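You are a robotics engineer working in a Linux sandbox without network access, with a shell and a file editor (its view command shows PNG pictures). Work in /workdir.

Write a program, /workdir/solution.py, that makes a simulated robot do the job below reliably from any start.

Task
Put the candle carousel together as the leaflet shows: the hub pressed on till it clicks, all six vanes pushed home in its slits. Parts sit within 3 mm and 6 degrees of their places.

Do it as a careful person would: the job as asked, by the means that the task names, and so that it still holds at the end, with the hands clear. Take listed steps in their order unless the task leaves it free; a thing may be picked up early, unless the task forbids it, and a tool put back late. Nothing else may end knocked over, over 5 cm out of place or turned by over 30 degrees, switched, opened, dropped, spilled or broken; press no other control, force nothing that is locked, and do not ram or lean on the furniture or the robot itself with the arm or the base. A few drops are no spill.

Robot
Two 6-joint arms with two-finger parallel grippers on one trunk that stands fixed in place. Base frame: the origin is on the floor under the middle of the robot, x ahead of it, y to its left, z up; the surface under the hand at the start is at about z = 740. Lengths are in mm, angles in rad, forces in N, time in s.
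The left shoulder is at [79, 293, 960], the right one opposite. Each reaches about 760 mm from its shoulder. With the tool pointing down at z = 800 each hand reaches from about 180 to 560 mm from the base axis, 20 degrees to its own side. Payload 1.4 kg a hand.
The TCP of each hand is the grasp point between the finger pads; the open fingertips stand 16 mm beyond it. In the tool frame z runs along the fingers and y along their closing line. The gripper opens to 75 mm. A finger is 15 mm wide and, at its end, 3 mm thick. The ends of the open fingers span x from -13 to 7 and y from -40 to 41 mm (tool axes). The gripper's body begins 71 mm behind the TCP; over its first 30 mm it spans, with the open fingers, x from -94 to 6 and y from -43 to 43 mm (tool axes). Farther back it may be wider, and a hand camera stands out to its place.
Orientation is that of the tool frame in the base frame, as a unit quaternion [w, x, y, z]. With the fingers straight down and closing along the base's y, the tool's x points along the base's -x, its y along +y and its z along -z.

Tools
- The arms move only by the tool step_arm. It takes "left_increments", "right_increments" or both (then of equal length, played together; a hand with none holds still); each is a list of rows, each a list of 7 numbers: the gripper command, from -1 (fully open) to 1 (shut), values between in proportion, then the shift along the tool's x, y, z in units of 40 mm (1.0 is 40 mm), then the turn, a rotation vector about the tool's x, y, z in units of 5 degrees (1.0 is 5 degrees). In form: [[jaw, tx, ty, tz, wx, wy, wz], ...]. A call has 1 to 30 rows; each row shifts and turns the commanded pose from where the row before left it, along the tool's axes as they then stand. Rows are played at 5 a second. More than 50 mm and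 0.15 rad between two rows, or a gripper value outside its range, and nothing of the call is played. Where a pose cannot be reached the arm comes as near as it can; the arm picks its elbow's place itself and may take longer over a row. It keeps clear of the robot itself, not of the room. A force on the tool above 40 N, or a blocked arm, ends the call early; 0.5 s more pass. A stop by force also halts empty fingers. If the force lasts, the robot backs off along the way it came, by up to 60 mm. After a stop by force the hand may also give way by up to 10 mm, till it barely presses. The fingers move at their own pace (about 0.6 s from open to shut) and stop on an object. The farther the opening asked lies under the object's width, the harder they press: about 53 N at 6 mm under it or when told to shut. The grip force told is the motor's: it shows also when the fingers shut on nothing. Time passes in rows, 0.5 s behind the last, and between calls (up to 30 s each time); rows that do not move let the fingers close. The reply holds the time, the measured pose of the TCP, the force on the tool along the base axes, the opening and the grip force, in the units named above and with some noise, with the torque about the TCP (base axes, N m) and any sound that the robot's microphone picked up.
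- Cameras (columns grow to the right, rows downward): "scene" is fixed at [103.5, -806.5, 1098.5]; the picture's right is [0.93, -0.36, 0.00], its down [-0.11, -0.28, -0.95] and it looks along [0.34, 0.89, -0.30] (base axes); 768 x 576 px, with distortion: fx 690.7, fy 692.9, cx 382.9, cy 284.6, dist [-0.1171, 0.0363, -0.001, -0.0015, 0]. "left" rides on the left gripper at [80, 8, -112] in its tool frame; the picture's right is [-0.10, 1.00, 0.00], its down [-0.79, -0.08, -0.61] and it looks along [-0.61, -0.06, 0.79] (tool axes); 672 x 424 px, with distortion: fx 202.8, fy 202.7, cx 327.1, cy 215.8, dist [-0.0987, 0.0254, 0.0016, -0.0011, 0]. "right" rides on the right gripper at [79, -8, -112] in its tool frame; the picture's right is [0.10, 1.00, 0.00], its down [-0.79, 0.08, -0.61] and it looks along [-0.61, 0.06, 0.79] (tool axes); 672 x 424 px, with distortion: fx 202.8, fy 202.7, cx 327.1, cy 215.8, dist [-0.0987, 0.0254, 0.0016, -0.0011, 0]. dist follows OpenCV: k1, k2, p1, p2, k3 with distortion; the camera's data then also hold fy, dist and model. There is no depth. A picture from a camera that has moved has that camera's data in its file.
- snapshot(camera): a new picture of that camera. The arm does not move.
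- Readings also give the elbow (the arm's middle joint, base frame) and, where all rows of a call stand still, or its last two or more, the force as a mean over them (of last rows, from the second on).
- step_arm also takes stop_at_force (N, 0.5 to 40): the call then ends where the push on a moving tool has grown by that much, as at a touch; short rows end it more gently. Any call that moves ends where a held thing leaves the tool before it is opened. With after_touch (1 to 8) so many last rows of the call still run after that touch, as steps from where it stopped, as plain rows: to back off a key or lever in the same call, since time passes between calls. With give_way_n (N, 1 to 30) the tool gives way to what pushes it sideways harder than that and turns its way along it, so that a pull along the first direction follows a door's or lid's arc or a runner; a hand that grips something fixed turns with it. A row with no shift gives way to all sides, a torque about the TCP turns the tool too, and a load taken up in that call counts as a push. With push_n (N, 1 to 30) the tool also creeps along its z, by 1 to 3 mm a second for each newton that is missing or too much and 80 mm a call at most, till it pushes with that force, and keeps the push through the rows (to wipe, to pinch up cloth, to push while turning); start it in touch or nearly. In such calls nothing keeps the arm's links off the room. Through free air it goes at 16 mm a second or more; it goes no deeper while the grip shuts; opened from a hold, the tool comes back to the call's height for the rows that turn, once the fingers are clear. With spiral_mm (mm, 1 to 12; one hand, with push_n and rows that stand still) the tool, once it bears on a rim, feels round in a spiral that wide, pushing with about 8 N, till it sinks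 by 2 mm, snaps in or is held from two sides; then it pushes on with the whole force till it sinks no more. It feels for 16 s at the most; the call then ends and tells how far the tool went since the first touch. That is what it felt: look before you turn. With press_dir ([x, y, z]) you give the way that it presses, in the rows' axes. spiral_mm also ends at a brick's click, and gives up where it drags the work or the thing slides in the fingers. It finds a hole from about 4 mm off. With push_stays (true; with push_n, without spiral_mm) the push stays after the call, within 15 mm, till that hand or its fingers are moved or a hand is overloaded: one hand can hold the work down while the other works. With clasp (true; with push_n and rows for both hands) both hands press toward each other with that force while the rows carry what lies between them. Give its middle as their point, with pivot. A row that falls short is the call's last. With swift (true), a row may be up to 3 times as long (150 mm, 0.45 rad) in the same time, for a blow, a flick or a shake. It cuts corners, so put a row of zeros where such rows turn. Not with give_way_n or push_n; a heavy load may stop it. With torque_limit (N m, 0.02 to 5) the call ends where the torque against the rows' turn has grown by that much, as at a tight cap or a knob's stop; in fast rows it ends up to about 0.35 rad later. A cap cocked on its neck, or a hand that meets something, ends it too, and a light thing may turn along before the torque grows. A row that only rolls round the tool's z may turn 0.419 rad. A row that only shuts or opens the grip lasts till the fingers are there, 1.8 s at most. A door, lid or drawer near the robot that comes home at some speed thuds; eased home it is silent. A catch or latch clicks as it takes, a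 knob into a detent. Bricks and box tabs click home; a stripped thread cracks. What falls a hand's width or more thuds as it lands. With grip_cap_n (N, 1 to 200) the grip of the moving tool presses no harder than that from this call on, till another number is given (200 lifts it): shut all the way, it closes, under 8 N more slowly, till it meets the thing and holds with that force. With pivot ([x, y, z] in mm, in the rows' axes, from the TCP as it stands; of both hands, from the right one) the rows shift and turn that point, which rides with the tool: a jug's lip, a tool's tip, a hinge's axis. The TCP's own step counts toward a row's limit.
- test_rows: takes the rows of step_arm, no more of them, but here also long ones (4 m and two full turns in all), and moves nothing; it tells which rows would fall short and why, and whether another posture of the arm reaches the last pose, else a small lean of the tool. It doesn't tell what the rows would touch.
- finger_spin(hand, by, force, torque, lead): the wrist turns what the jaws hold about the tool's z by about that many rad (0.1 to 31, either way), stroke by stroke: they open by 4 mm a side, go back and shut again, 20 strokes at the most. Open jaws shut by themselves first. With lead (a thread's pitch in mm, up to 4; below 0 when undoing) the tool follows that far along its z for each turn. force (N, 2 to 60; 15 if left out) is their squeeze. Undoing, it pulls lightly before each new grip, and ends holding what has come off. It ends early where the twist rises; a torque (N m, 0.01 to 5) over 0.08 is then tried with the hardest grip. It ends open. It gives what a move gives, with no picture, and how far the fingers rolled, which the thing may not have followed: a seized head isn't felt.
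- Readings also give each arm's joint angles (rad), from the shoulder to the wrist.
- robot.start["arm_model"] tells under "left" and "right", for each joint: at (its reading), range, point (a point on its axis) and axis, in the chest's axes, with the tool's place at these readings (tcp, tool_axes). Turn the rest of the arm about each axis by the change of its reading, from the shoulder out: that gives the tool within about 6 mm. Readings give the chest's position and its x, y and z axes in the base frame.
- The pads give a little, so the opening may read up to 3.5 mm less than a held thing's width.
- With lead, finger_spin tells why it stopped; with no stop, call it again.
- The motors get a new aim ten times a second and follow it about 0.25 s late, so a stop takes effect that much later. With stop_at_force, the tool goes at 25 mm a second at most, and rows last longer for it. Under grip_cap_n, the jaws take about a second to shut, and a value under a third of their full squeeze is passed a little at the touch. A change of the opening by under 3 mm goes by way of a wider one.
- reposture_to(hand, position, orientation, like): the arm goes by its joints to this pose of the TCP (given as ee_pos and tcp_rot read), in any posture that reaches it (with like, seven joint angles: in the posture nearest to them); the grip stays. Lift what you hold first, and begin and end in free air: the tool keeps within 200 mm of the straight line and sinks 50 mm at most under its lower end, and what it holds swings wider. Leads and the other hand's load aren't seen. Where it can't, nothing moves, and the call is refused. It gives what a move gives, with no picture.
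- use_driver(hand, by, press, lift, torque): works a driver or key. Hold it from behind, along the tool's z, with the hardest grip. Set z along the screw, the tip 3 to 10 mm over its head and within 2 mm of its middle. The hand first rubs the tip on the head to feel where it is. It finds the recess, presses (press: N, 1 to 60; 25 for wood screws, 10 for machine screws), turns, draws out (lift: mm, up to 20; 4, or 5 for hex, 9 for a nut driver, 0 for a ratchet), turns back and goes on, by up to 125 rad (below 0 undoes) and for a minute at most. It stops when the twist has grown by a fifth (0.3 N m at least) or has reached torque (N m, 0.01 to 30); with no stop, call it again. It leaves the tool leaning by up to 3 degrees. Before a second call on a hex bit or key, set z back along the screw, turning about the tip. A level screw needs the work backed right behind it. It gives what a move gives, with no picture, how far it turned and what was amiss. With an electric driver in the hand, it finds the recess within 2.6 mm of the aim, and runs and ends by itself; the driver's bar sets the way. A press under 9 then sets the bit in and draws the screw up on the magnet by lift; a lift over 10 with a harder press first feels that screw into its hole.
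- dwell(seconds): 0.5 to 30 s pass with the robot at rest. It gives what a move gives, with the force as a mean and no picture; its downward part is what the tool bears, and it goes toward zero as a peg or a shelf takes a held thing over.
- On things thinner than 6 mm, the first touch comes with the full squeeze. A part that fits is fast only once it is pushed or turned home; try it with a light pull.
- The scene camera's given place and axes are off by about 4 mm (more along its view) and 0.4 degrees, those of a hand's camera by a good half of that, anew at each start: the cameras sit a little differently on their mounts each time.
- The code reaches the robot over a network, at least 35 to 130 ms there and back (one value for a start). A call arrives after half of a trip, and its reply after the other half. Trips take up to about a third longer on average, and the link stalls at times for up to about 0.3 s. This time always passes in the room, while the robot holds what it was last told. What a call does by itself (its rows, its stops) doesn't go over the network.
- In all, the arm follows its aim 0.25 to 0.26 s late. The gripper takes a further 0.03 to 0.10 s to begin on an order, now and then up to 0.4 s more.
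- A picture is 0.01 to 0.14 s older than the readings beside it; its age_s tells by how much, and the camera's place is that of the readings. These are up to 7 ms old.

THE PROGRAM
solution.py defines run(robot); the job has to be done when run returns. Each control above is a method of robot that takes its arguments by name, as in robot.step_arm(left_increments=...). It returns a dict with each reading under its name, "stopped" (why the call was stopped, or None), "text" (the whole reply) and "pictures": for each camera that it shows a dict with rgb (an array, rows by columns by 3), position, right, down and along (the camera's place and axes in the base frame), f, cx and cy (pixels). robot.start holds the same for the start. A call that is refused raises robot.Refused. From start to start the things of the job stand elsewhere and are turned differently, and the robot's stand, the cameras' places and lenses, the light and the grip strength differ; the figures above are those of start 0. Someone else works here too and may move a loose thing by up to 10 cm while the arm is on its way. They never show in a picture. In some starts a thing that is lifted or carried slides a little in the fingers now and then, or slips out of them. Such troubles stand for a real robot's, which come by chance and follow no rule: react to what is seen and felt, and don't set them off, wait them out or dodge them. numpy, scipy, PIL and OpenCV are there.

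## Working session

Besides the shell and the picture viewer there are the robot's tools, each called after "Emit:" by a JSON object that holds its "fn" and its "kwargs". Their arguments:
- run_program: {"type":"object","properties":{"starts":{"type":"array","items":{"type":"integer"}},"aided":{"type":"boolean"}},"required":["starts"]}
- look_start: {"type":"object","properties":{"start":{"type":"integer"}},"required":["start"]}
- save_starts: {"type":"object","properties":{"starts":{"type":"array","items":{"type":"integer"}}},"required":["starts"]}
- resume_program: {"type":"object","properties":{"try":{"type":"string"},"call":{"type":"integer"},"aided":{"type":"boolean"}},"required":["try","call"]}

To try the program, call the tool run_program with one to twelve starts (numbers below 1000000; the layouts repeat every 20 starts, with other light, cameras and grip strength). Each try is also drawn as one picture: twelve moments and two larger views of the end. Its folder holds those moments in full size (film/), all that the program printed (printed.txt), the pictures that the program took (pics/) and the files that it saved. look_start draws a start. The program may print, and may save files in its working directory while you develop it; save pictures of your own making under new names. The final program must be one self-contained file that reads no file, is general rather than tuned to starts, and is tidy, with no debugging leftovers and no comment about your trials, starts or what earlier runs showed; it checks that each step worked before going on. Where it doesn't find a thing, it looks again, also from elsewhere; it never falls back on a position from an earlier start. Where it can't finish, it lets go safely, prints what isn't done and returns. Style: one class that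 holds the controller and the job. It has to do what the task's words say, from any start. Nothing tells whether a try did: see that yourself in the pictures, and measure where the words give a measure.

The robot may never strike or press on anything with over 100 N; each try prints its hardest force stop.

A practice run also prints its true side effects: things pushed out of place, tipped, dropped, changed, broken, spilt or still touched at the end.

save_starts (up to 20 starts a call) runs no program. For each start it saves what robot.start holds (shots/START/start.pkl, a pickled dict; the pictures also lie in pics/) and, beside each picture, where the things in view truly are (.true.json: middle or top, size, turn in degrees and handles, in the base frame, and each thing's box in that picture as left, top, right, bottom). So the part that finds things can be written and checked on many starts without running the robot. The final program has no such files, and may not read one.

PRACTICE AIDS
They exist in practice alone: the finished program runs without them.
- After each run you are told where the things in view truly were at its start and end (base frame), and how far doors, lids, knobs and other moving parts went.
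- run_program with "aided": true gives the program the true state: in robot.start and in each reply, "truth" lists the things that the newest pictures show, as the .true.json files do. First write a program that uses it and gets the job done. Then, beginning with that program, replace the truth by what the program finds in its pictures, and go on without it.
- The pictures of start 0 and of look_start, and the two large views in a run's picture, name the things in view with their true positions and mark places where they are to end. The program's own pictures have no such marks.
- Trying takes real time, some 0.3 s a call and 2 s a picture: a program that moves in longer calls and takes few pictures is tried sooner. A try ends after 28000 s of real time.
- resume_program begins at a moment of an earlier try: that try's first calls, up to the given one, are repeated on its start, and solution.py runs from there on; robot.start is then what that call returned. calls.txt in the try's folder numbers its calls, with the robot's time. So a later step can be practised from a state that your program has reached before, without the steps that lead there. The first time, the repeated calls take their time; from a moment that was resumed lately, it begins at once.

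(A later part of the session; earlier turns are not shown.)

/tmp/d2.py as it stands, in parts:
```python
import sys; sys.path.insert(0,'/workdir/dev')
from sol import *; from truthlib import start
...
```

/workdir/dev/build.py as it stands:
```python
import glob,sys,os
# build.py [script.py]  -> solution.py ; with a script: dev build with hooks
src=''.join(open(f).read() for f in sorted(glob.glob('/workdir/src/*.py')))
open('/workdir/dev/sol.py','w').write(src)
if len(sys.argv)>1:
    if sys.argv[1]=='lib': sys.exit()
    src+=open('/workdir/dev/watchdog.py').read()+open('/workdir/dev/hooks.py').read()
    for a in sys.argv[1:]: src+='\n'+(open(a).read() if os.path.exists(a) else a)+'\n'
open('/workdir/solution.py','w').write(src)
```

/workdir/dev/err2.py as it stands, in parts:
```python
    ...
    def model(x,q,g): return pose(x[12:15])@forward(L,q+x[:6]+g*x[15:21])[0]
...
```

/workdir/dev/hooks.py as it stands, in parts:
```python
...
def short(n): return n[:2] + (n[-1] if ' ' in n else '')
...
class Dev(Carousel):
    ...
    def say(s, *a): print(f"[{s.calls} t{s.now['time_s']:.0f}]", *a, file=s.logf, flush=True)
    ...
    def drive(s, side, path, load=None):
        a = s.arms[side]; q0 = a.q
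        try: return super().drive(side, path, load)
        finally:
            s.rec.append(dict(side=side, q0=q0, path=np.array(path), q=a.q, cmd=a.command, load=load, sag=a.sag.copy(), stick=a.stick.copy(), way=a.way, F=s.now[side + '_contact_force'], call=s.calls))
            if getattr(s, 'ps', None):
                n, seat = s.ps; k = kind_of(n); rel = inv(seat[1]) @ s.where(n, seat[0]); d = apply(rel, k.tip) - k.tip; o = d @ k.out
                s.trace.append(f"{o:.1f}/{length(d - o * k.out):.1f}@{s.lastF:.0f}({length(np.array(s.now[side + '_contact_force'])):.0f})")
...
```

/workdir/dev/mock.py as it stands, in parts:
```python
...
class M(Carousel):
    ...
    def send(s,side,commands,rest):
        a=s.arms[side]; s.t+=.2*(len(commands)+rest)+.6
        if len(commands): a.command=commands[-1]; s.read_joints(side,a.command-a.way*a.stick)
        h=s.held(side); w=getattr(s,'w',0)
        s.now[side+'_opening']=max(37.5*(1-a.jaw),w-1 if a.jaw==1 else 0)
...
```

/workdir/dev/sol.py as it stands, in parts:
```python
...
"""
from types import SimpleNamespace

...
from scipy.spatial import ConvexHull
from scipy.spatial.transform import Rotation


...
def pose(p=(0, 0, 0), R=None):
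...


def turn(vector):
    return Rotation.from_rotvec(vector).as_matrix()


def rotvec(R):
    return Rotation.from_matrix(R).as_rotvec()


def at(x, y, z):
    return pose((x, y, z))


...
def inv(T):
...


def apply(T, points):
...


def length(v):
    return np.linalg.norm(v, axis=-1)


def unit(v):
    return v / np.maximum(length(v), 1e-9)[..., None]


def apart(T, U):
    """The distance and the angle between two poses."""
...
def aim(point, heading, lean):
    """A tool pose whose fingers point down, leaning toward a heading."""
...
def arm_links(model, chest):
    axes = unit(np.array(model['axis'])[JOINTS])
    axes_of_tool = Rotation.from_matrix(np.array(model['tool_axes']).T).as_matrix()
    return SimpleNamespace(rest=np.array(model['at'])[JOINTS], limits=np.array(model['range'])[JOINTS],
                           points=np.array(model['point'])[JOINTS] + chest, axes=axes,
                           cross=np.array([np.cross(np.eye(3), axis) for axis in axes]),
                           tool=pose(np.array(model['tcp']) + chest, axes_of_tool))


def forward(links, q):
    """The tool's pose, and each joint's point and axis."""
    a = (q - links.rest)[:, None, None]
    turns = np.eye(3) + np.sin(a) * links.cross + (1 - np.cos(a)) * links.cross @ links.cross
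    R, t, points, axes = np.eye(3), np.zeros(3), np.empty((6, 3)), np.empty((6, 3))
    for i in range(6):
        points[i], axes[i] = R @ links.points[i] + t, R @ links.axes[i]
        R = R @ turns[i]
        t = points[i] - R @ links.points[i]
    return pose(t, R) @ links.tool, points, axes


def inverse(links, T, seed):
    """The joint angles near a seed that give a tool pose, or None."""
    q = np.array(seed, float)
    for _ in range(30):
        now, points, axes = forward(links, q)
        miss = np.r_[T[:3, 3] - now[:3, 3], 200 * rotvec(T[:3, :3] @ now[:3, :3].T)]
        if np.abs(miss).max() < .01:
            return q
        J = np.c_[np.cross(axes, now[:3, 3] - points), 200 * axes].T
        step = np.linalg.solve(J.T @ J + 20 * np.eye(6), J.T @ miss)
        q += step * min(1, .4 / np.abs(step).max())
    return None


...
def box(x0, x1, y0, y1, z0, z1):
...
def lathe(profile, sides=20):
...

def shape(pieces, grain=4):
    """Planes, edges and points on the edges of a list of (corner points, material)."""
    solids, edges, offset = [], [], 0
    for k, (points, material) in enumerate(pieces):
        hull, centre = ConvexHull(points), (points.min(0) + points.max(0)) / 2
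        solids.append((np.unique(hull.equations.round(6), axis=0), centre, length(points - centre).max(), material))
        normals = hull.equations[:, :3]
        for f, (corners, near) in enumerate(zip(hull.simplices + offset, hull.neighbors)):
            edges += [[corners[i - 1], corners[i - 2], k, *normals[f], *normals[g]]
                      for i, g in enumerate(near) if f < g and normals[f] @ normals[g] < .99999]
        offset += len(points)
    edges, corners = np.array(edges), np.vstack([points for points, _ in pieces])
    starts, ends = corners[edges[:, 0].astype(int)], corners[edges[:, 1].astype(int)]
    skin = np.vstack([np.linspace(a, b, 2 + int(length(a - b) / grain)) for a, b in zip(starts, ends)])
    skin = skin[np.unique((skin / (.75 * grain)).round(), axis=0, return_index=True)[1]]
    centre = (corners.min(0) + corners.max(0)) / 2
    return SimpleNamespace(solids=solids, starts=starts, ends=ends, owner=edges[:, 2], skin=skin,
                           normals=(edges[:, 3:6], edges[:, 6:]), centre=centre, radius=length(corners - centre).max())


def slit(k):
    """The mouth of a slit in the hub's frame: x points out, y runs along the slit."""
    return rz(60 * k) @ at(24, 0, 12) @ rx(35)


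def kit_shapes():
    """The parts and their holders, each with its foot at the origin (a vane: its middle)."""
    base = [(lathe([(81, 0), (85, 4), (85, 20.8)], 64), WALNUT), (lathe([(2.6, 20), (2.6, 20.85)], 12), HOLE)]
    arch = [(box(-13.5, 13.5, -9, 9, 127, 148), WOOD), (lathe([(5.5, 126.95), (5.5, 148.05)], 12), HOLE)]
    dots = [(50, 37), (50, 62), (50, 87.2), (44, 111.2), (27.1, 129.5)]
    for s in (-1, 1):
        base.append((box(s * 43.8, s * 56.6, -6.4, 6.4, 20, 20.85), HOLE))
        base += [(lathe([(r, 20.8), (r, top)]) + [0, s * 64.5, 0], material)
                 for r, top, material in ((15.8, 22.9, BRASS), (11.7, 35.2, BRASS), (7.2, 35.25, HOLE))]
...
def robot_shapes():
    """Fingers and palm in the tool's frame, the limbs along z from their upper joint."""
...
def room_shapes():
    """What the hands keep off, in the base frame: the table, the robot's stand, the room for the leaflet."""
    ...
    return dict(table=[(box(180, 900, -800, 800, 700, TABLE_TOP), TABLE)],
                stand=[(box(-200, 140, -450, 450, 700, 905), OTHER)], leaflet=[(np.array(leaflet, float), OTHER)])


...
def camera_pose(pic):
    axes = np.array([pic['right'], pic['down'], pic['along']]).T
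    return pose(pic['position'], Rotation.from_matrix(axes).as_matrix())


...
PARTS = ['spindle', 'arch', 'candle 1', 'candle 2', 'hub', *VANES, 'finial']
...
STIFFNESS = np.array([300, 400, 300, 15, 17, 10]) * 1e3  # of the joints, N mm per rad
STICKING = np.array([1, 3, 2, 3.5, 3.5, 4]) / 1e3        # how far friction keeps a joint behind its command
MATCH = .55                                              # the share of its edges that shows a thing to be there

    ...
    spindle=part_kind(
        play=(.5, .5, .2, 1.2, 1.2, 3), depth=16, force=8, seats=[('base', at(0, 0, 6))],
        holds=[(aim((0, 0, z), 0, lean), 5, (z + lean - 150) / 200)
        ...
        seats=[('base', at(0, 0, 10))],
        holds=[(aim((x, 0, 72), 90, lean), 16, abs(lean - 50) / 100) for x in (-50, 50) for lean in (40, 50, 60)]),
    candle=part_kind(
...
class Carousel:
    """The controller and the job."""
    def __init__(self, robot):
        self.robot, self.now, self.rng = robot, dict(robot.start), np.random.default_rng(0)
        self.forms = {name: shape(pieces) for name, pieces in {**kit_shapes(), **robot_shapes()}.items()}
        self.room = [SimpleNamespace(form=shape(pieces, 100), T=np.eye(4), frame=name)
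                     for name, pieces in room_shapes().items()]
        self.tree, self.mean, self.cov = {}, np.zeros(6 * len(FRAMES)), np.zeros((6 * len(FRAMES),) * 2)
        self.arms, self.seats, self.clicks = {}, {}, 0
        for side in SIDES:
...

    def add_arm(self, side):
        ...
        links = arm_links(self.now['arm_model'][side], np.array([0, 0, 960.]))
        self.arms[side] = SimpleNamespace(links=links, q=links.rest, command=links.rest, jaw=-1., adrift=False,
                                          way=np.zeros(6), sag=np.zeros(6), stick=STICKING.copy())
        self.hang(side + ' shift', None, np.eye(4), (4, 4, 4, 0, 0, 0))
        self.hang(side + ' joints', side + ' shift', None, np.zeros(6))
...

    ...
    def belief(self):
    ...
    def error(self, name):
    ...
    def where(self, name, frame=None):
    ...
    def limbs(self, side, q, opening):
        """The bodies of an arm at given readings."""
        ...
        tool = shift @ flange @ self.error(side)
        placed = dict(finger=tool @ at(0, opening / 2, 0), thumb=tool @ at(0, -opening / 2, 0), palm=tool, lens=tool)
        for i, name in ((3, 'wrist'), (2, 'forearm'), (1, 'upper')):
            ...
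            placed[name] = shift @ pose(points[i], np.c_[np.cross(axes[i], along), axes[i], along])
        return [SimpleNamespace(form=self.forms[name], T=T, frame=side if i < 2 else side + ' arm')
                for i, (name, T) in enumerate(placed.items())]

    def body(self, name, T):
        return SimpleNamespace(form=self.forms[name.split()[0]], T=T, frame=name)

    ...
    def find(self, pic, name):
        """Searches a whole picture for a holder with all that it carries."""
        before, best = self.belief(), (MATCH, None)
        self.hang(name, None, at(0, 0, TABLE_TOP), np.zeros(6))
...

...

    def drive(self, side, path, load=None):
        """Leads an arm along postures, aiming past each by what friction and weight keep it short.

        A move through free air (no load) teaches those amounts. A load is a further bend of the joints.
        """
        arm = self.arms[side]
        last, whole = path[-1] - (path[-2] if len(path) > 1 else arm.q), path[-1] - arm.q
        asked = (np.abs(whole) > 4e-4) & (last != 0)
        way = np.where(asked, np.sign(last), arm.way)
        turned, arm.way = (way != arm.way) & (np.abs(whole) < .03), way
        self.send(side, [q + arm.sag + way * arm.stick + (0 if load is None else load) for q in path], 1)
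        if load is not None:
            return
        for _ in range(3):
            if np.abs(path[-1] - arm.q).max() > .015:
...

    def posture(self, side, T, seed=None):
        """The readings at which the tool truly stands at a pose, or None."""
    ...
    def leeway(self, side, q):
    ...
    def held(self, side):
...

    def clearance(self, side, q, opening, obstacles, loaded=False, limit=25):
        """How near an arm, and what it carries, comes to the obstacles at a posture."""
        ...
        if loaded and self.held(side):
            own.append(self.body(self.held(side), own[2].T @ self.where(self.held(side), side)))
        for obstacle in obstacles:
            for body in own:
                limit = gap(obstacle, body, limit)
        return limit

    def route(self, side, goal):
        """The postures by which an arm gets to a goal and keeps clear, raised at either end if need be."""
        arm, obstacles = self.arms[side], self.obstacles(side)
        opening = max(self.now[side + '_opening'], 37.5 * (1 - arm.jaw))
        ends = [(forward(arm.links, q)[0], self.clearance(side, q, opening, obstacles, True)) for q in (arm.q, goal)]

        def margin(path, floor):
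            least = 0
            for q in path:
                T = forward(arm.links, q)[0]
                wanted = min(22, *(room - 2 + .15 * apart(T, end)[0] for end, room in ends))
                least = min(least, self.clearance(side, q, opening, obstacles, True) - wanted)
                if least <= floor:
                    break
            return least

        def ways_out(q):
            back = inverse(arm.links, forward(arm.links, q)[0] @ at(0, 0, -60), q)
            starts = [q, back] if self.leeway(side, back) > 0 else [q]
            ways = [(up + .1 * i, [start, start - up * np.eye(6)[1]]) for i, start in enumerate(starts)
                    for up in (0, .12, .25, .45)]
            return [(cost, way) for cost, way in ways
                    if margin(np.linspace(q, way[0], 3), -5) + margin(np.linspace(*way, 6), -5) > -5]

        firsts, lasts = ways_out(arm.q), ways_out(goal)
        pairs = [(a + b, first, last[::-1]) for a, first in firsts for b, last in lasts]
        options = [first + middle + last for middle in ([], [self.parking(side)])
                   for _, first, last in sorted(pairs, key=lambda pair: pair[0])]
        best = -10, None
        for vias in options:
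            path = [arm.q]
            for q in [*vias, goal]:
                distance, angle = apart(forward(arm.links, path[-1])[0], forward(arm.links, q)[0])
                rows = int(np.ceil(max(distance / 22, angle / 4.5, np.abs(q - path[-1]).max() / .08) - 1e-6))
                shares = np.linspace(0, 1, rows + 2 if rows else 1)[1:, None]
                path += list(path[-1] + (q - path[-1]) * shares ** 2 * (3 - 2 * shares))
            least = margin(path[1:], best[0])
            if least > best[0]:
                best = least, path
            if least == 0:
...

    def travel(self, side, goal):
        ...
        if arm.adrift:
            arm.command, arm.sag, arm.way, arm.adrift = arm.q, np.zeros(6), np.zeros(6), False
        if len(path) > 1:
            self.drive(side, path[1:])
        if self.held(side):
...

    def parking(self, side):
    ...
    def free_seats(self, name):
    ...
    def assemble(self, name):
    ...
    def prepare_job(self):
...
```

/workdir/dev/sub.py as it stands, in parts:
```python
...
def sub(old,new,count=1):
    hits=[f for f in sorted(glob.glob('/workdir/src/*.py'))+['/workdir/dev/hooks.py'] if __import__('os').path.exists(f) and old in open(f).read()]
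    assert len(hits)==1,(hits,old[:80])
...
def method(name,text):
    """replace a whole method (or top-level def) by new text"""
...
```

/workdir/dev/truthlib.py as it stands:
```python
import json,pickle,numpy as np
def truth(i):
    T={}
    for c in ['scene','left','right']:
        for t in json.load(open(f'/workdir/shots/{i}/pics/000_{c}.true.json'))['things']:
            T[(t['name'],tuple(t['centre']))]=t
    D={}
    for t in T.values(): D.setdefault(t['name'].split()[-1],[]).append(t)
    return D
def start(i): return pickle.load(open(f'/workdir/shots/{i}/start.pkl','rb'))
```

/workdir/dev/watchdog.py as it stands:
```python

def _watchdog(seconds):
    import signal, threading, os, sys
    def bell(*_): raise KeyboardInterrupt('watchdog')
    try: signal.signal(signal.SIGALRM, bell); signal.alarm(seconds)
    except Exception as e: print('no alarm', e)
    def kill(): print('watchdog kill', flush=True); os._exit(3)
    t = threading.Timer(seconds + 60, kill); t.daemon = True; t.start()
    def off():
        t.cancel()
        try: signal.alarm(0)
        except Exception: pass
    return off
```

View /workdir/v/m.png

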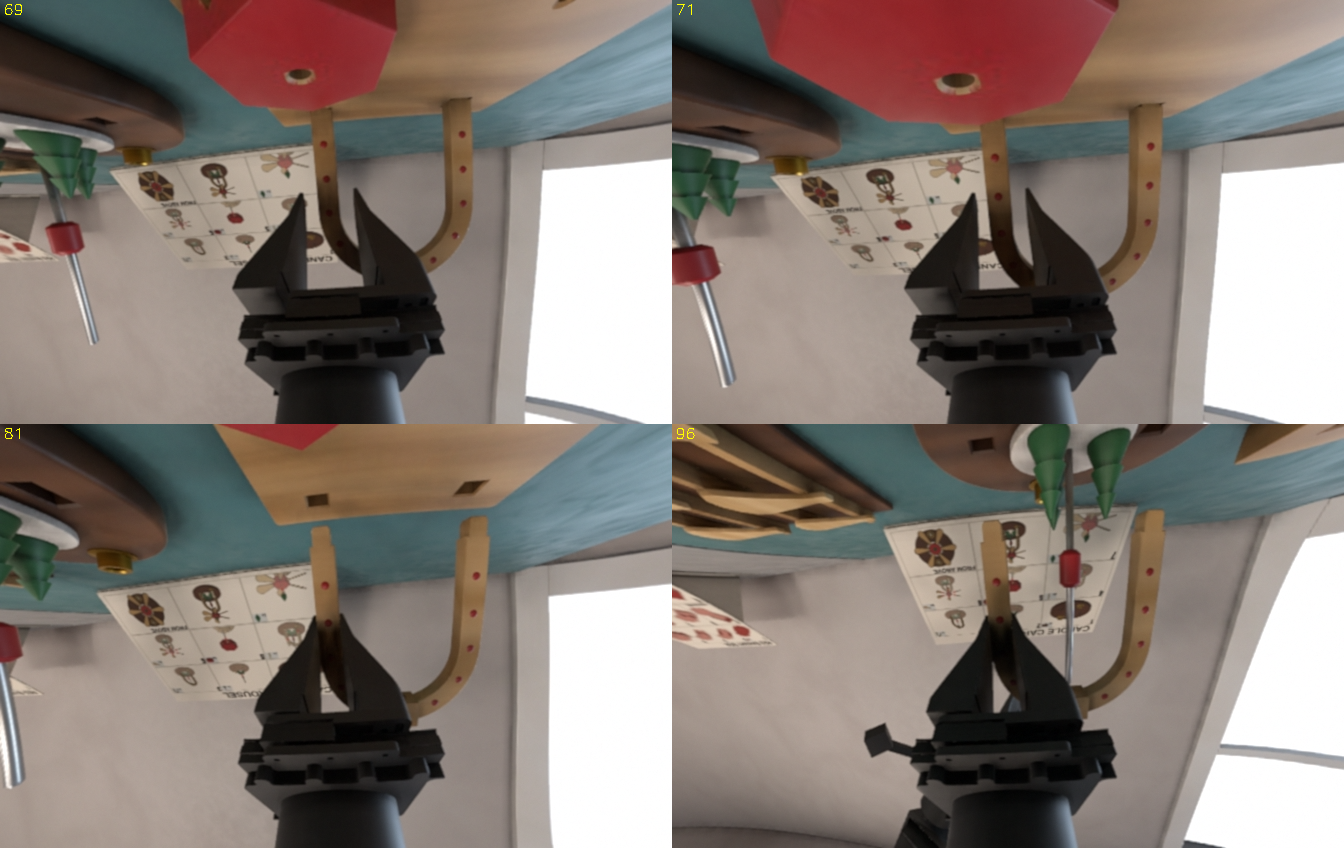

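```bash
cd /workdir; cat > /tmp/p1.py <<'E'
import sys; sys.path.insert(0,'/workdir/dev')
from sub import *
method('drive','''
    def drive(self, side, path, load=None):
        """Leads an arm along postures, aiming past each by what weight and friction keep it short.

        A move through free air (no load) teaches that amount. A load is a further bend of the joints.
        """
        arm = self.arms[side]
        self.send(side, [q + arm.sag + (0 if load is None else load) for q in path], 1)
        if load is None:
            for _ in range(3):
                if np.abs(path[-1] - arm.q).max() > .015:
                    self.send(side, [], 3)
            arm.sag = arm.sag + .6 * np.clip(path[-1] - arm.q, -.012, .012)
''')
sub("""STICKING = np.array([1, 3, 2, 3.5, 3.5, 4]) / 1e3        # how far friction keeps a joint behind its command
MATCH = .55                                              # the share""","""MATCH = .46                                              # the share""")
sub("""jaw=-1., adrift=False,
                                          way=np.zeros(6), sag=np.zeros(6), stick=STICKING.copy())""","""sag=np.zeros(6),
                                          jaw=-1., adrift=False)""")
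sub("arm.command, arm.sag, arm.way, arm.adrift = arm.q, np.zeros(6), np.zeros(6), False","arm.command, arm.sag, arm.adrift = arm.q, np.zeros(6), False")
sub(" stick=a.stick.copy(), way=a.way,","")
sub("before, best = self.belief(), (MATCH, None)","before, best = self.belief(), (.65, None)")
sub("lathe([(81, 0), (85, 4), (85, 20.8)], 64)","lathe([(82, 0), (85, 3.5), (85, 17.5), (84, 19.8), (82, 20.8)], 48)")
sub("box(-200, 140, -450, 450, 700, 905)","box(-200, 172, -460, 460, 700, 862)")
sub("depth=16, force=8, seats=[('base', at(0, 0, 6))]","depth=15, force=8, seats=[('base', at(0, 0, 7))]")
sub("""holds=[(aim((x, 0, 72), 90, lean), 16, abs(lean - 50) / 100) for x in (-50, 50) for lean in (40, 50, 60)]),""",
"""holds=[(aim((x, 0, z), 90, lean) @ at(0, 0, -8), 16, .4) for x in (-50, 50) for z, lean in ((56, 61), (64, 67))]
        + [(aim((0, 0, 138), 0, lean) @ at(0, 0, -5), 18, 0) for lean in (-20, 0, 20, 40)]
        + [(aim((-x, 0, z), 0, lean) @ at(0, 0, -4), 11.6, .2) for x, z, lean in ((40, 117, 35), (50, 80, 30))]),""")
sub("""            return [(cost, way) for cost, way in ways
                    if margin(np.linspace(q, way[0], 3), -5) + margin(np.linspace(*way, 6), -5) > -5]
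""","""            rated = [(cost - margin([*np.linspace(q, way[0], 3), *np.linspace(*way, 6)], -15) / 8, way) for cost, way in ways]
            return sorted(rated, key=lambda r: r[0])[:6]
""")
sub("""            back = inverse(arm.links, forward(arm.links, q)[0] @ at(0, 0, -60), q)
            starts = [q, back] if self.leeway(side, back) > 0 else [q]
""","""            backs = [inverse(arm.links, forward(arm.links, q)[0] @ at(0, 0, -back), q) for back in (25, 60)]
            starts = [q] + [back for back in backs if self.leeway(side, back) > 0]
""")
sub("best = -10, None","best = -12, None")
E
python3 /tmp/p1.py; sed -i 's/a.command-a.way\*a.stick/a.command/' dev/mock.py; python3 dev/build.py lib; python3 /tmp/d2.py | sed 's/np.float64//g' | grep arch;  python3 - <<'E'
import sys; sys.path.insert(0,'/workdir/dev')
from truthlib import *
print(np.array(start(0)['arm_model']['left']['range']))
for i in range(20):
    D=truth(i); print(i,[ (k,D[k][0]['centre'][:2],D[k][0]['yaw']) for k in ('base','block','rest')])
E
(OMP_NUM_THREADS=1 timeout 500 python3 dev/mock.py 'range(0,20,2)' 'PARTS[:2]' > v/o1.txt &  OMP_NUM_THREADS=1 timeout 500 python3 dev/mock.py 'range(1,20,2)' 'PARTS[:2]' > v/o2.txt; wait); cat v/o1.txt v/o2.txt
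```

```text
arch [(1.3), (2.2), (1.3), (2.2), (3.9), (4.0), (4.0), (4.0), (3.7), (3.7)]
[[-2.58309  3.01942]
 [-1.53589  2.05949]
 [ 0.       0.     ]
 [ 0.03491  3.05433]
 [-1.53589  1.53589]
 [ 0.03491  3.10669]
 [-2.05949  2.05949]]
0 [('base', [414.0, 26.0], -96.0), ('block', [388.0, 274.0], -98.0), ('rest', [406.0, -250.0], -101.0)]
1 [('base', [466.0, 33.0], -108.0), ('block', [387.0, 303.0], -77.0), ('rest', [421.0, -246.0], -113.0)]
2 [('base', [429.0, 68.0], -79.0), ('block', [481.0, 311.0], -96.0), ('rest', [413.0, -251.0], -117.0)]
3 [('base', [449.0, 48.0], -81.0), ('block', [385.0, 282.0], -80.0), ('rest', [460.0, -232.0], -104.0)]
4 [('base', [442.0, 80.0], -90.0), ('block', [409.0, 294.0], -96.0), ('rest', [416.0, -148.0], -100.0)]
5 [('base', [398.0, 73.0], -129.0), ('block', [434.0, 319.0], -79.0), ('rest', [521.0, -191.0], -99.0)]
6 [('base', [426.0, 52.0], -85.0), ('block', [455.0, 284.0], -81.0), ('rest', [437.0, -203.0], -97.0)]
7 [('base', [445.0, 57.0], -100.0), ('block', [461.0, 299.0], -76.0), ('rest', [442.0, -216.0], -60.0)]
8 [('base', [402.0, 20.0], -102.0), ('block', [433.0, 289.0], -70.0), ('rest', [428.0, -248.0], -112.0)]
9 [('base', [391.0, 34.0], -100.0), ('block', [413.0, 309.0], -57.0), ('rest', [462.0, -245.0], -97.0)]
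10 [('base', [464.0, 46.0], -80.0), ('block', [491.0, 299.0], -106.0), ('rest', [351.0, -223.0], -106.0)]
11 [('base', [384.0, 45.0], -92.0), ('block', [419.0, 308.0], -124.0), ('rest', [371.0, -244.0], -105.0)]
12 [('base', [435.0, 67.0], -94.0), ('block', [392.0, 321.0], -116.0), ('rest', [436.0, -235.0], -61.0)]
13 [('base', [432.0, 20.0], -77.0), ('block', [486.0, 234.0], -92.0), ('rest', [495.0, -252.0], -125.0)]
14 [('base', [435.0, 61.0], -88.0), ('block', [443.0, 305.0], -111.0), ('rest', [508.0, -177.0], -80.0)]
15 [('base', [428.0, 36.0], -102.0), ('block', [427.0, 256.0], -98.0), ('rest', [381.0, -224.0], -109.0)]
16 [('base', [394.0, 53.0], -80.0), ('block', [494.0, 286.0], -101.0), ('rest', [392.0, -257.0], -81.0)]
17 [('base', [430.0, 8.0], -90.0), ('block', [494.0, 259.0], -73.0), ('rest', [524.0, -232.0], -83.0)]
18 [('base', [471.0, 61.0], -97.0), ('block', [486.0, 275.0], -92.0), ('rest', [422.0, -226.0], -83.0)]
19 [('base', [446.0, 19.0], -81.0), ('block', [379.0, 298.0], -124.0), ('rest', [440.0, -257.0], -69.0)]
0 71s sim89 |sp l7/20 r30/65d239 l-36/20m1.0 |ar l82/20 r45/65d230 l-96/20m0.4
2 34s sim83 |sp l9/20 r75/65d194 l-34/20m1.0 |ar l-6/67 r75/65d194 l11/67m0.8
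4 63s sim91 |sp l9/20 r75/65d184 l-30/20m1.0 |ar l84/20 r60/65d230 l-90/20m0.4
6 26s sim81 |sp l9/20 r30/65d239 l-40/20m1.0 |ar l-81/30 r-30/65d194 l-85/30m0.3
8 29s sim80 |sp l5/20 r105/65d230 l-42/20m1.0 |ar l-70/35 r-45/35d194 l-102/35m0.9
10 36s sim84 |sp l-1/20 r75/65d194 l-35/20m1.0 |ar l-16/67 r75/65d194 l10/67m0.8
12 63s sim90 |sp l4/20 r105/65d230 l-34/20m1.0 |ar l64/35 r-30/65d194 l-94/35m0.9
14 48s sim89 |sp l9/20 r75/65d184 l-28/20m1.0 |ar l69/35 r-30/50d194 l-88/35m0.9
16 59s sim85 |sp l4/20 r105/65d230 l-35/20m1.0 |ar l-11/67 r75/65d194 l10/67m0.8
18 33s sim81 |sp l-2/20 r75/65d235 l-37/20m1.0 |ar l-2/67 r60/65d194 l-7/67m0.2
1 59s sim86 |sp l13/20 r75/65d235 l-33/20m1.0 |ar l-77/30 r-45/35d194 l-108/30m0.2
3 36s sim81 |sp l10/20 r105/65d230 l-36/20m1.0 |ar l-80/35 r-30/35d194 l-81/35m0.9
5 59s sim88 |sp l11/20 r105/65d230 l-39/20m1.0 |ar l-79/30 r90/65d238 l51/30m0.3
7 29s sim80 |sp l-1/20 r90/65d194 l-25/20m1.0 |ar l-76/30 r-45/35d194 l-100/30m0.3
9 28s sim82 |sp l3/20 r105/65d230 l-40/20m1.0 |ar l-57/35 r-45/35d194 l-100/35m0.9
11 38s sim87 |sp l11/20 r30/65d239 l-32/20m1.0 |ar l56/35 r-30/65d194 l-92/35m0.9
13 38s sim86 |sp l-2/20 r45/65d239 l-32/20m1.0 |ar l-2/67 r75/65d194 l13/67m0.4
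15 65s sim95 |sp l-8/20 r60/65d184 l-42/20m1.0 |ar l82/30 r-45/35d194 l-102/30m0.3
17 34s sim82 |sp l2/20 r60/65d184 l-45/20m1.0 |ar l-73/30 r-45/35d194 l-90/30m0.3
19 68s sim88 |sp l11/20 r75/65d235 l-36/20m1.0 |ar l56/35 r-30/35d194 l-81/35m0.9
```

```bash
cd /workdir; cat > /tmp/p2.py <<'E'
import sys; sys.path.insert(0,'/workdir/dev')
from sub import *
sub("    return Rotation.from_rotvec(vector).as_matrix()","    return cv2.Rodrigues(np.array(vector, float))[0]")
sub("    return Rotation.from_matrix(R).as_rotvec()","    return cv2.Rodrigues(np.array(R))[0].ravel()")
sub("from scipy.spatial.transform import Rotation\n","")
sub("    axes_of_tool = Rotation.from_matrix(np.array(model['tool_axes']).T).as_matrix()\n","")
sub("chest, axes_of_tool))","chest, rotation(model['tool_axes'])))")
sub("""    axes = np.array([pic['right'], pic['down'], pic['along']]).T
    return pose(pic['position'], Rotation.from_matrix(axes).as_matrix())""","""    return pose(pic['position'], rotation([pic['right'], pic['down'], pic['along']]))""")
sub("def at(x, y, z):",'''def rotation(axes):
    """The rotation nearest to three rounded axes."""
    u, _, v = np.linalg.svd(np.transpose(axes))
    return u @ v


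def at(x, y, z):''')
sub("    return np.linalg.norm(v, axis=-1)","    return np.sqrt(np.square(v).sum(-1))")
sub("def unit(v):","""def cross(a, b):
    return a[..., [1, 2, 0]] * b[..., [2, 0, 1]] - a[..., [2, 0, 1]] * b[..., [1, 2, 0]]


def unit(v):""")
import glob
for f in glob.glob('/workdir/src/*.py'):
    s=open(f).read().replace('np.cross(','cross(').replace('links.cross','links.skew').replace('cross=np.array','skew=np.array'); open(f,'w').write(s)
method('shape','''
def shape(pieces, grain=4):
    """Planes, edges and points on the edges of a list of (corner points, material)."""
    solids, walls, edges, offset = [], [], [], 0
    for k, (points, material) in enumerate(pieces):
        hull, low, high = ConvexHull(points), points.min(0), points.max(0)
        planes, centre, normals = np.unique(hull.equations.round(6), axis=0), (low + high) / 2, hull.equations[:, :3]
        solids.append((planes, centre, length(points - centre).max(), material))
        walls.append(np.r_[planes, np.c_[np.eye(3), -high], np.c_[-np.eye(3), low]])
        for f, (corners, near) in enumerate(zip(hull.simplices + offset, hull.neighbors)):
            edges += [[corners[i - 1], corners[i - 2], k, *normals[f], *normals[g]]
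                      for i, g in enumerate(near) if f < g and normals[f] @ normals[g] < .99999]
        offset += len(points)
    edges, corners = np.array(edges), np.vstack([points for points, _ in pieces])
    starts, ends = corners[edges[:, 0].astype(int)], corners[edges[:, 1].astype(int)]
    skin = np.vstack([np.linspace(a, b, 2 + int(length(a - b) / grain)) for a, b in zip(starts, ends)])
    skin = skin[np.unique((skin / grain).round(), axis=0, return_index=True)[1]]
    centre = (corners.min(0) + corners.max(0)) / 2
    return SimpleNamespace(solids=solids, walls=np.vstack(walls), cuts=np.cumsum([0, *map(len, walls[:-1])]),
                           starts=starts, ends=ends, owner=edges[:, 2], normals=(edges[:, 3:6], edges[:, 6:]), skin=skin,
                           centre=centre, half=corners.max(0) - centre, radius=length(corners - centre).max())


def placed(form, T, frame):
    """A shape at a pose, with the middle and half size of the upright box round it."""
    return SimpleNamespace(form=form, T=T, frame=frame, box=(apply(T, form.centre), np.abs(T[:3, :3]) @ form.half))
''')
method('gap','''
def gap(ones, others, limit):
    """The least distance between two lists of placed shapes, if it is under the limit."""
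    a, b = np.array([body.box for body in ones])[:, None], np.array([body.box for body in others])
    bounds = (np.abs(a - b)[..., 0, :] - (a + b)[..., 1, :]).max(-1)
    for i, j in sorted(zip(*np.nonzero(bounds < limit)), key=lambda pair: bounds[pair]):
        for one, two in ((ones[i], others[j]), (others[j], ones[i])) if bounds[i, j] < limit else ():
            form, points = one.form, apply(inv(one.T) @ two.T, two.form.skin)
            points = points[(np.abs(points - form.centre) < form.half + limit).all(1)]
            heights = form.walls[:, :3] @ points.T + form.walls[:, 3:]
            limit = np.maximum.reduceat(heights, form.cuts).min(initial=limit)
    return limit
''')
sub("""        self.forms = {name: shape(pieces) for name, pieces in {**kit_shapes(), **robot_shapes()}.items()}
        self.room = [SimpleNamespace(form=shape(pieces, 100), T=np.eye(4), frame=name)
                     for name, pieces in room_shapes().items()]
""","""        self.forms = {name: shape(pieces, grain) for shapes, grain in ((kit_shapes(), 5), (robot_shapes(), 8))
                      for name, pieces in shapes.items()}
        self.room = [placed(shape(pieces, 300), np.eye(4), name) for name, pieces in room_shapes().items()]
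""")
sub("        placed = dict(finger","        poses = dict(finger")
sub("            placed[name] = shift @ pose(points[i], np.c_[cross(axes[i], along), axes[i], along])","            poses[name] = shift @ pose(points[i], np.transpose([cross(axes[i], along), axes[i], along]))")
sub("""        return [SimpleNamespace(form=self.forms[name], T=T, frame=side if i < 2 else side + ' arm')
                for i, (name, T) in enumerate(placed.items())]""","""        return [placed(self.forms[name], T, side if i < 2 else side + ' arm') for i, (name, T) in enumerate(poses.items())]""")
sub("return SimpleNamespace(form=self.forms[name.split()[0]], T=T, frame=name)","return placed(self.forms[name.split()[0]], T, name)")
sub("""        for obstacle in obstacles:
            for body in own:
                limit = gap(obstacle, body, limit)
        return limit""","""        return gap(own, obstacles, limit)""")
sub("self.where(self.held(side), side)))\n        return gap","self.tree[self.held(side)][1]))\n        return gap")
sub("""        miss = np.r_[T[:3, 3] - now[:3, 3], 200 * rotvec(T[:3, :3] @ now[:3, :3].T)]""","""        miss = np.hstack([T[:3, 3] - now[:3, 3], 200 * rotvec(T[:3, :3] @ now[:3, :3].T)])""")
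sub("J = np.c_[cross(axes, now[:3, 3] - points), 200 * axes].T","J = np.hstack([cross(axes, now[:3, 3] - points), 200 * axes]).T")
sub("    for _ in range(30):\n        now","    for _ in range(20):\n        now")
sub("own[2].T @ self.tree[self.held(side)][1]))","own[2].T @ self.tree[self.held(side)][1] @ self.error(self.held(side))))")
method('clearance','''
    def clearance(self, side, q, opening, obstacles, load=None, limit=25):
        """How near an arm, and a part that it carries, comes to the obstacles at a posture."""
        own = self.limbs(side, q, opening)[:-1]
        if load:
            own.append(self.body(load, own[2].T @ self.tree[load][1] @ self.error(load)))
        return gap(own, obstacles, limit)
''')
method('route','''
    def route(self, side, goal):
        """The postures by which an arm gets to a goal and keeps clear, drawn back and raised at either end if need be."""
        arm, obstacles, load = self.arms[side], self.obstacles(side), self.held(side)
        opening = max(self.now[side + '_opening'], 37.5 * (1 - arm.jaw))
        ends = [(forward(arm.links, q)[0], self.clearance(side, q, opening, obstacles, load)) for q in (arm.q, goal)]

        def steps(a, b):
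            distance, angle = apart(forward(arm.links, a)[0], forward(arm.links, b)[0])
            rows = int(np.ceil(max(distance / 22, angle / 4.5, np.abs(b - a).max() / .08) - 1e-6))
            shares = np.linspace(0, 1, rows + 2 if rows else 1)[1:, None]
            return list(a + (b - a) * shares ** 2 * (3 - 2 * shares))

        @cache
        def margin(a, b):
            least = 0
            for q in steps(np.array(a), np.array(b)):
                T = forward(arm.links, q)[0]
                wanted = min(22, *(room - 2 + .15 * apart(T, end)[0] for end, room in ends))
                least = min(least, self.clearance(side, q, opening, obstacles, load, wanted) - wanted)
                if least < -max(3, .6 * wanted):
                    return -np.inf
            return least

        def ways_out(q):
            backs = [inverse(arm.links, forward(arm.links, q)[0] @ at(0, 0, -back), q) for back in (0, 25, 60)]
            return [(up + .1 * i, [back, back - up * np.eye(6)[1]]) for i, back in enumerate(backs)
                    for up in (0, .12, .25, .45) if i == 0 or self.leeway(side, back) > 0]

        options = [(a + b + len(middle) / 2, [arm.q, *first, *middle, *last[::-1], goal])
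                   for a, first in ways_out(arm.q) for b, last in ways_out(goal) for middle in ([], [self.parking(side)])]
        best = np.inf, None
        for cost, vias in sorted(options, key=lambda option: option[0]):
            legs = [(tuple(a), tuple(b)) for a, b in zip(vias, vias[1:])]
            for leg in legs[:2] + legs[-2:] + legs[2:-2]:
                cost -= margin(*leg) / 8 if cost < best[0] else 0
            best = min(best, (cost, vias), key=lambda b: b[0])
        return best[1] and [q for a, b in zip(best[1], best[1][1:]) for q in steps(a, b)]
''')
sub("""        if len(path) > 1:
            self.drive(side, path[1:])""","""        if path:
            self.drive(side, path)""")
sub("from types import SimpleNamespace","from functools import cache\nfrom types import SimpleNamespace")
E
python3 /tmp/p2.py; python3 dev/build.py lib; cat > /tmp/d2.py <<'E'
import sys; sys.path.insert(0,'/workdir/dev')
from sol import *; from truthlib import start
class R: start=start(0)
c=Carousel(R)
def room(name,T,op):
    return gap([c.body(name,np.eye(4))],[c.body(n,U) for n,U in dict(finger=T@at(0,op/2,0),thumb=T@at(0,-op/2,0),palm=T,lens=T).items()],30)
for d in (5,8,10):
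  for z in (45,50,55,60):
    print(d,z,[(lean,round(room('arch',aim((50,0,z),90,lean)@at(0,0,-d),16+8),1)) for lean in (55,58,61,64,67,70)])
E
python3 /tmp/d2.py | sed 's/np.float64//g'; export OMP_NUM_THREADS=1; python3 -m cProfile -s cumtime dev/mock.py '[0,19]' 'PARTS[:2]' | head -40 | cut -c1-150
```

```text
5 45 [(55, (-3.8)), (58, (-2.4)), (61, (2.3)), (64, (3.9)), (67, (4.0)), (70, (4.0))]
5 50 [(55, (-3.8)), (58, (-2.0)), (61, (2.1)), (64, (3.0)), (67, (4.0)), (70, (4.0))]
5 55 [(55, (-3.8)), (58, (-1.6)), (61, (0.3)), (64, (1.9)), (67, (3.2)), (70, (4.0))]
5 60 [(55, (-4.3)), (58, (-2.5)), (61, (-0.7)), (64, (1.0)), (67, (2.4)), (70, (2.9))]
8 45 [(55, (-3.8)), (58, (0.1)), (61, (3.6)), (64, (4.0)), (67, (4.0)), (70, (4.0))]
8 50 [(55, (-3.8)), (58, (0.5)), (61, (2.8)), (64, (4.0)), (67, (4.0)), (70, (4.0))]
8 55 [(55, (-3.2)), (58, (-0.2)), (61, (1.8)), (64, (3.0)), (67, (4.0)), (70, (4.0))]
8 60 [(55, (-3.1)), (58, (-0.7)), (61, (0.5)), (64, (2.1)), (67, (2.9)), (70, (4.0))]
10 45 [(55, (-2.7)), (58, (1.9)), (61, (4.0)), (64, (4.0)), (67, (4.0)), (70, (4.0))]
10 50 [(55, (-2.1)), (58, (1.6)), (61, (3.3)), (64, (4.0)), (67, (4.0)), (70, (4.0))]
10 55 [(55, (-1.4)), (58, (1.1)), (61, (2.3)), (64, (3.6)), (67, (4.0)), (70, (4.0))]
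10 60 [(55, (-2.0)), (58, (-0.3)), (61, (1.5)), (64, (2.5)), (67, (3.9)), (70, (4.0))]
0 8s sim86 |sp l7/20 r75/65d235 l-36/20m1.0 |ar l82/20 r45/65d230 l-96/20m0.4
19 7s sim83 |sp l11/20 r75/65d235 l-36/20m1.0 |ar l56/35 r-30/35d194 l-81/35m0.9
         4004372 function calls (3924931 primitive calls) in 15.498 seconds

   Ordered by: cumulative time

   ncalls  tottime  percall  cumtime  percall filename:lineno(function)
    379/1    0.005    0.000   15.499   15.499 {built-in method builtins.exec}
        1    0.000    0.000   15.499   15.499 mock.py:1(<module>)
        4    0.000    0.000   13.462    3.365 sol.py:1063(assemble)
       20    0.003    0.000   10.283    0.514 sol.py:862(travel)
       20    0.131    0.007   10.266    0.513 sol.py:824(route)
        4    0.001    0.000    9.328    2.332 sol.py:1031(place)
     3616    0.956    0.000    6.069    0.002 sol.py:119(inverse)
     2944    0.051    0.000    5.847    0.002 sol.py:773(posture)
      399    0.069    0.000    4.917    0.012 sol.py:836(margin)
     3726    0.052    0.000    4.402    0.001 sol.py:817(clearance)
     2184    0.009    0.000    4.298    0.002 sol.py:877(parking)
        4    0.000    0.000    4.134    1.033 mock.py:28(pick)
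        4    0.001    0.000    4.131    1.033 sol.py:976(pick)
    28472    3.203    0.000    3.834    0.000 sol.py:107(forward)
        4    0.001    0.000    3.485    0.871 mock.py:29(post_watcher)
        4    0.061    0.015    3.478    0.870 sol.py:938(post_watcher)
     3726    0.906    0.000    2.145    0.001 sol.py:245(gap)
     3822    0.286    0.000    2.131    0.001 sol.py:582(limbs)
       56    0.004    0.000    1.749    0.031 __init__.py:1(<module>)
       34    0.001    0.000    1.129    0.033 mock.py:17(best_pose)
       34    0.005    0.000    1.128    0.033 sol.py:886(best_pose)
        4    0.000    0.000    1.042    0.261 sol.py:880(park)
   183476    0.740    0.000    1.016    0.000 _twodim_base_impl.py:176(eye)
        4    0.000    0.000    0.957    0.239 mock.py:15(choose_grasp)
        4    0.002    0.000    0.956    0.239 sol.py:921(choose_grasp)
    53599    0.940    0.000    0.940    0.000 {Rodrigues}
   106303    0.351    0.000    0.920    0.000 sol.py:17(pose)
       16    0.004    0.000    0.843    0.053 sol.py:910(choose_seat)
        2    0.000    0.000    0.838    0.419 sol.py:1067(prepare_job)
        2    0.000    0.000    0.838    0.419 sol.py:960(survey)
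     1904    0.352    0.000    0.790    0.000 sol.py:286(cast)
    29053    0.788    0.000    0.788    0.000 sol.py:67(cross)
    26851    0.065    0.000    0.787    0.000 sol.py:29(rotvec)
```

```bash
cd /workdir; cat > /tmp/p3.py <<'E'
import sys; sys.path.insert(0,'/workdir/dev')
from sub import *
sub("""        options = [(a + b + len(middle) / 2, [arm.q, *first, *middle, *last[::-1], goal])
                   for a, first in ways_out(arm.q) for b, last in ways_out(goal) for middle in ([], [self.parking(side)])]
""","""        options = [(a + b + len(middle) / 2, [arm.q, *first, *middle, *last[::-1], goal]) for (a, first), (b, last), middle
                   in product(ways_out(arm.q), ways_out(goal), ([], [self.parking(side)]))]
""")
sub("from types import SimpleNamespace","from itertools import product\nfrom types import SimpleNamespace")
sub("((56, 61), (64, 67))","((47, 61), (50, 64), (55, 67))")
sub("at(0, 0, -8), 16, .4) for x in (-50, 50) for z","at(0, 0, -9), 16, .4) for x in (-50, 50) for z")
E
python3 /tmp/p3.py; cat > /tmp/s.py <<'E'
LIMIT = 2400
class Dev(Dev):
    def push(s, name, seat):
        super().push(name, seat); s.after = name
    def standing_out(s, name, seat):
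        v = super().standing_out(name, seat)
        if getattr(s, 'after', None) == name:
            s.say('  out', round(v, 1)); s.after = None
            if name.split()[0] in ('hub', 'vane', 'finial'): return 0
        return v
def script(c):
    c.prepare_job()
    for n in PARTS[:6]: c.assemble(n)
E
python3 dev/build.py /tmp/s.py; export OMP_NUM_THREADS=1; (timeout 500 python3 dev/mock.py 'range(0,20,2)' 'PARTS[:6]' > v/o1.txt &  timeout 500 python3 dev/mock.py 'range(1,20,2)' 'PARTS[:6]' > v/o2.txt; wait); cat v/o1.txt v/o2.txt | sed 's/ r[-0-9]*\/[0-9]*d/ d/g;s/ l[-0-9]*\/[0-9]*d/ d/g'
```

```text
0 14s sim242 |sp l7/20 d235 l-36/20m1.0 |ar l82/20 d230 l-96/20m0.4 |ca l67/45 d235 l-51/45m1.0 |ca l-38/15 d314 l-96/15m0.2 |hu l-8/15 d230 l-51/15m0.6 |va r-6/0 d194 r9/35m0.8
2 1s sim45 |sp l9/20 d230 l-34/20m1.0 |ar TROUBLE there is no way to take the arch to its place
4 15s sim244 |sp l9/20 d235 l-30/20m1.0 |ar l84/20 d230 l-90/20m0.4 |ca l69/45 d239 l-30/45m1.0 |ca l-6/15 d314 l-90/15m0.2 |hu l-6/15 d239 l15/15m0.7 |va r33/0 d194 r15/35m0.8
6 13s sim230 |sp l9/20 d239 l-40/20m1.0 |ar l-81/30 d194 l-85/30m0.3 |ca l-51/45 d239 l-40/45m1.0 |ca l-6/15 d314 l-85/15m0.2 |hu l9/15 d230 l-40/15m0.6 |va r11/0 d238 r20/35m0.8
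8 12s sim238 |sp l5/20 d230 l-42/20m1.0 |ar l-70/35 d194 l-102/35m0.9 |ca l-55/45 d239 l-57/45m1.0 |ca l-10/15 d239 l-102/15m0.2 |hu l20/15 d230 l-87/15m0.8 |va r17/0 d238 r-27/35m0.8
10 2s sim44 |sp l-1/20 d235 l-35/20m1.0 |ar TROUBLE there is no way to take the arch to its place
12 14s sim244 |sp l4/20 d230 l-34/20m1.0 |ar l64/35 d194 l-94/35m0.9 |ca l49/45 d239 l-34/45m1.0 |ca l19/15 d314 l-94/15m0.2 |hu l-26/15 d239 l-4/15m1.0 |va r11/0 d194 r-4/35m0.8
14 13s sim239 |sp l9/20 d239 l-28/20m1.0 |ar l69/35 d194 l-88/35m0.9 |ca l54/45 d239 l-28/45m1.0 |ca l9/15 d314 l-88/15m0.2 |hu l-21/15 d239 l2/15m1.0 |va r21/0 d238 r2/35m0.8
16 1s sim44 |sp l4/20 d230 l-35/20m1.0 |ar TROUBLE there is no way to take the arch to its place
18 2s sim45 |sp l-2/20 d235 l-37/20m1.0 |ar TROUBLE there is no way to take the arch to its place
1 13s sim243 |sp l13/20 d235 l-33/20m1.0 |ar l-77/30 d194 l-108/30m0.3 |ca l73/45 d239 l-33/45m1.0 |ca l-62/35 d239 l-93/35m-1.0 |hu l-47/20 d230 l-33/20m0.8 |va r17/0 d194 r27/35m0.8
3 13s sim237 |sp l10/20 d239 l-36/20m1.0 |ar l-80/35 d194 l-81/35m0.9 |ca l70/45 d239 l-36/45m1.0 |ca l-50/15 d314 l-81/15m0.2 |hu l10/15 d230 l-36/15m0.6 |va r14/0 d193 r24/35m0.8
5 16s sim253 |sp l11/20 d230 l-39/20m1.0 |ar l-79/30 d238 l51/30m0.5 |ca l-49/45 d230 l-54/45m1.0 |ca l-4/15 d238 l51/15m0.2 |hu l-49/10 d230 l-39/10m1.0 |va r22/0 d193 r21/35m0.8
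7 11s sim231 |sp l-1/20 d194 l-25/20m1.0 |ar l-76/30 d194 l-100/30m0.4 |ca l-46/45 d239 l-40/45m1.0 |ca l-1/25 d239 l-100/25m0.2 |hu l14/15 d239 l-10/15m1.0 |va r-3/0 d238 r-10/35m0.8
9 12s sim231 |sp l3/20 d230 l-40/20m1.0 |ar l-57/35 d194 l-100/35m0.9 |ca l-72/45 d235 l-55/45m1.0 |ca l-12/15 d239 l-100/15m0.2 |hu l-27/10 d239 l-10/10m0.8 |va r20/0 d239 r-10/35m0.8
11 13s sim236 |sp l11/20 d235 l-32/20m1.0 |ar l56/35 d194 l-92/35m0.9 |ca l-34/55 d239 l-62/55m1.0 |ca l11/15 d239 l-92/15m0.2 |hu l26/10 d230 l-77/10m0.9 |va r-16/0 d193 r-17/35m0.8
13 1s sim45 |sp l-2/20 d230 l-32/20m1.0 |ar TROUBLE there is no way to take the arch to its place
15 12s sim236 |sp l-8/20 d239 l-42/20m1.0 |ar l82/30 d194 l-102/30m0.3 |ca l-53/45 d239 l-42/45m1.0 |ca l-8/15 d314 l-102/15m0.2 |hu l-8/15 d230 l-42/15m0.6 |va r23/0 d239 r18/35m0.8
17 10s sim233 |sp l2/20 d230 l-45/20m1.0 |ar l-73/30 d194 l-90/30m0.3 |ca l-28/45 d235 l-45/45m1.0 |ca l17/55 d194 l-105/55m0.5 |hu l-43/25 d230 l-90/25m0.9 |va r14/0 d238 r-30/35m0.8
19 11s sim248 |sp l11/20 d235 l-36/20m1.0 |ar l56/35 d194 l-81/35m0.9 |ca l56/45 d239 l-21/45m1.0 |ca l71/55 d194 l-96/55m0.6 |hu l26/20 d230 l-81/20m0.8 |va r7/0 d239 r-21/35m0.8
```

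```bash
cd /workdir; python3 - <<'E'
import sys; sys.path.insert(0,'/workdir/dev')
from sub import *
sub("((47, 61), (50, 64), (55, 67))","((58, 62), (63, 65), (68, 68))")
E
python3 dev/build.py /tmp/s.py; cat > /tmp/d3.py <<'E'
import sys; sys.path.insert(0,'/workdir/dev')
from mock import *
for i in (1,10,18):
    m=M(i); m.prepare_job()
    for n in PARTS[:3]: m.assemble(n)
    print(i,' '.join(m.out))
    (p,l),=m.free_seats('candle 2'); home=m.where(p)@l; print(home[:3,3])
    obs=m.obstacles('left','candle 2','right','right arm')
    for lean in (5,15,25,35,45,55,65,75):
        row=[]
        for h in range(-130,131,10):
            T=aim(home[:3,3]+[0,0,46],h,lean); q=m.posture('left',T); q2=m.posture('left',at(0,0,36)@T,q) if q is not None else None; lw=min(m.leeway('left',q),m.leeway('left',q2))
            if lw>0:
                cl=min(m.clearance('left',x,26,obs) for x in (q,q2))
                if cl>0: row.append(f'{h}:{lw:.2f}/{cl:.0f}')
        print(' ',lean,' '.join(row))
E
python3 /tmp/d3.py
```

```text
1 |sp l13/20 r75/65d235 l-33/20m1.0 |ar l-77/30 r-45/35d194 l-108/30m0.3 |ca l73/45 r30/65d239 l-33/45m1.0
[527.  13. 762.]
  5 
  15 
  25 -90:0.03/2 -40:0.52/1 0:0.41/1
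  35 -100:0.11/7
  45 -100:0.32/5
  55 -100:0.46/5
  65 -100:0.42/5
  75 
10 |sp l-1/20 r75/65d235 l-35/20m1.0 |ar l-16/68 r75/65d194 l10/68m0.9 |ca l59/45 r30/65d239 l-35/45m1.0
[528.  57. 762.]
  5 90:0.02/8
  15 -80:0.07/10 -70:0.14/7 -60:0.18/3 -50:0.21/2 -40:0.23/2 -30:0.23/3 -20:0.23/9 -10:0.22/7 30:0.03/7
  25 -100:0.19/3 -90:0.36/7 -80:0.48/10 -70:0.57/6 -60:0.63/1 -10:0.70/1 30:0.42/1
  35 -100:0.34/6 -90:0.56/7 -80:0.72/10 -70:0.84/5
  45 -100:0.44/10 -90:0.71/10 -80:0.87/10 -70:0.97/3
  55 -100:0.51/16 -90:0.63/12 -80:0.71/10 -70:0.83/3
  65 -80:0.56/1 -70:0.71/3
  75 
18 |sp l-2/20 r75/65d235 l-37/20m1.0 |ar l-2/68 r60/65d194 l-7/68m0.3 |ca l-47/45 r15/65d239 l-37/45m1.0
[535.  53. 762.]
  5 
  15 -50:0.01/3 -40:0.04/8 -30:0.06/7 -20:0.05/0
  25 -90:0.23/8 -80:0.37/3 -30:0.65/0 -20:0.65/0 10:0.52/1
  35 -100:0.21/9 -90:0.47/7
  45 -100:0.34/10 -90:0.64/6
  55 -100:0.42/11 -90:0.63/6
  65 
  75 
```

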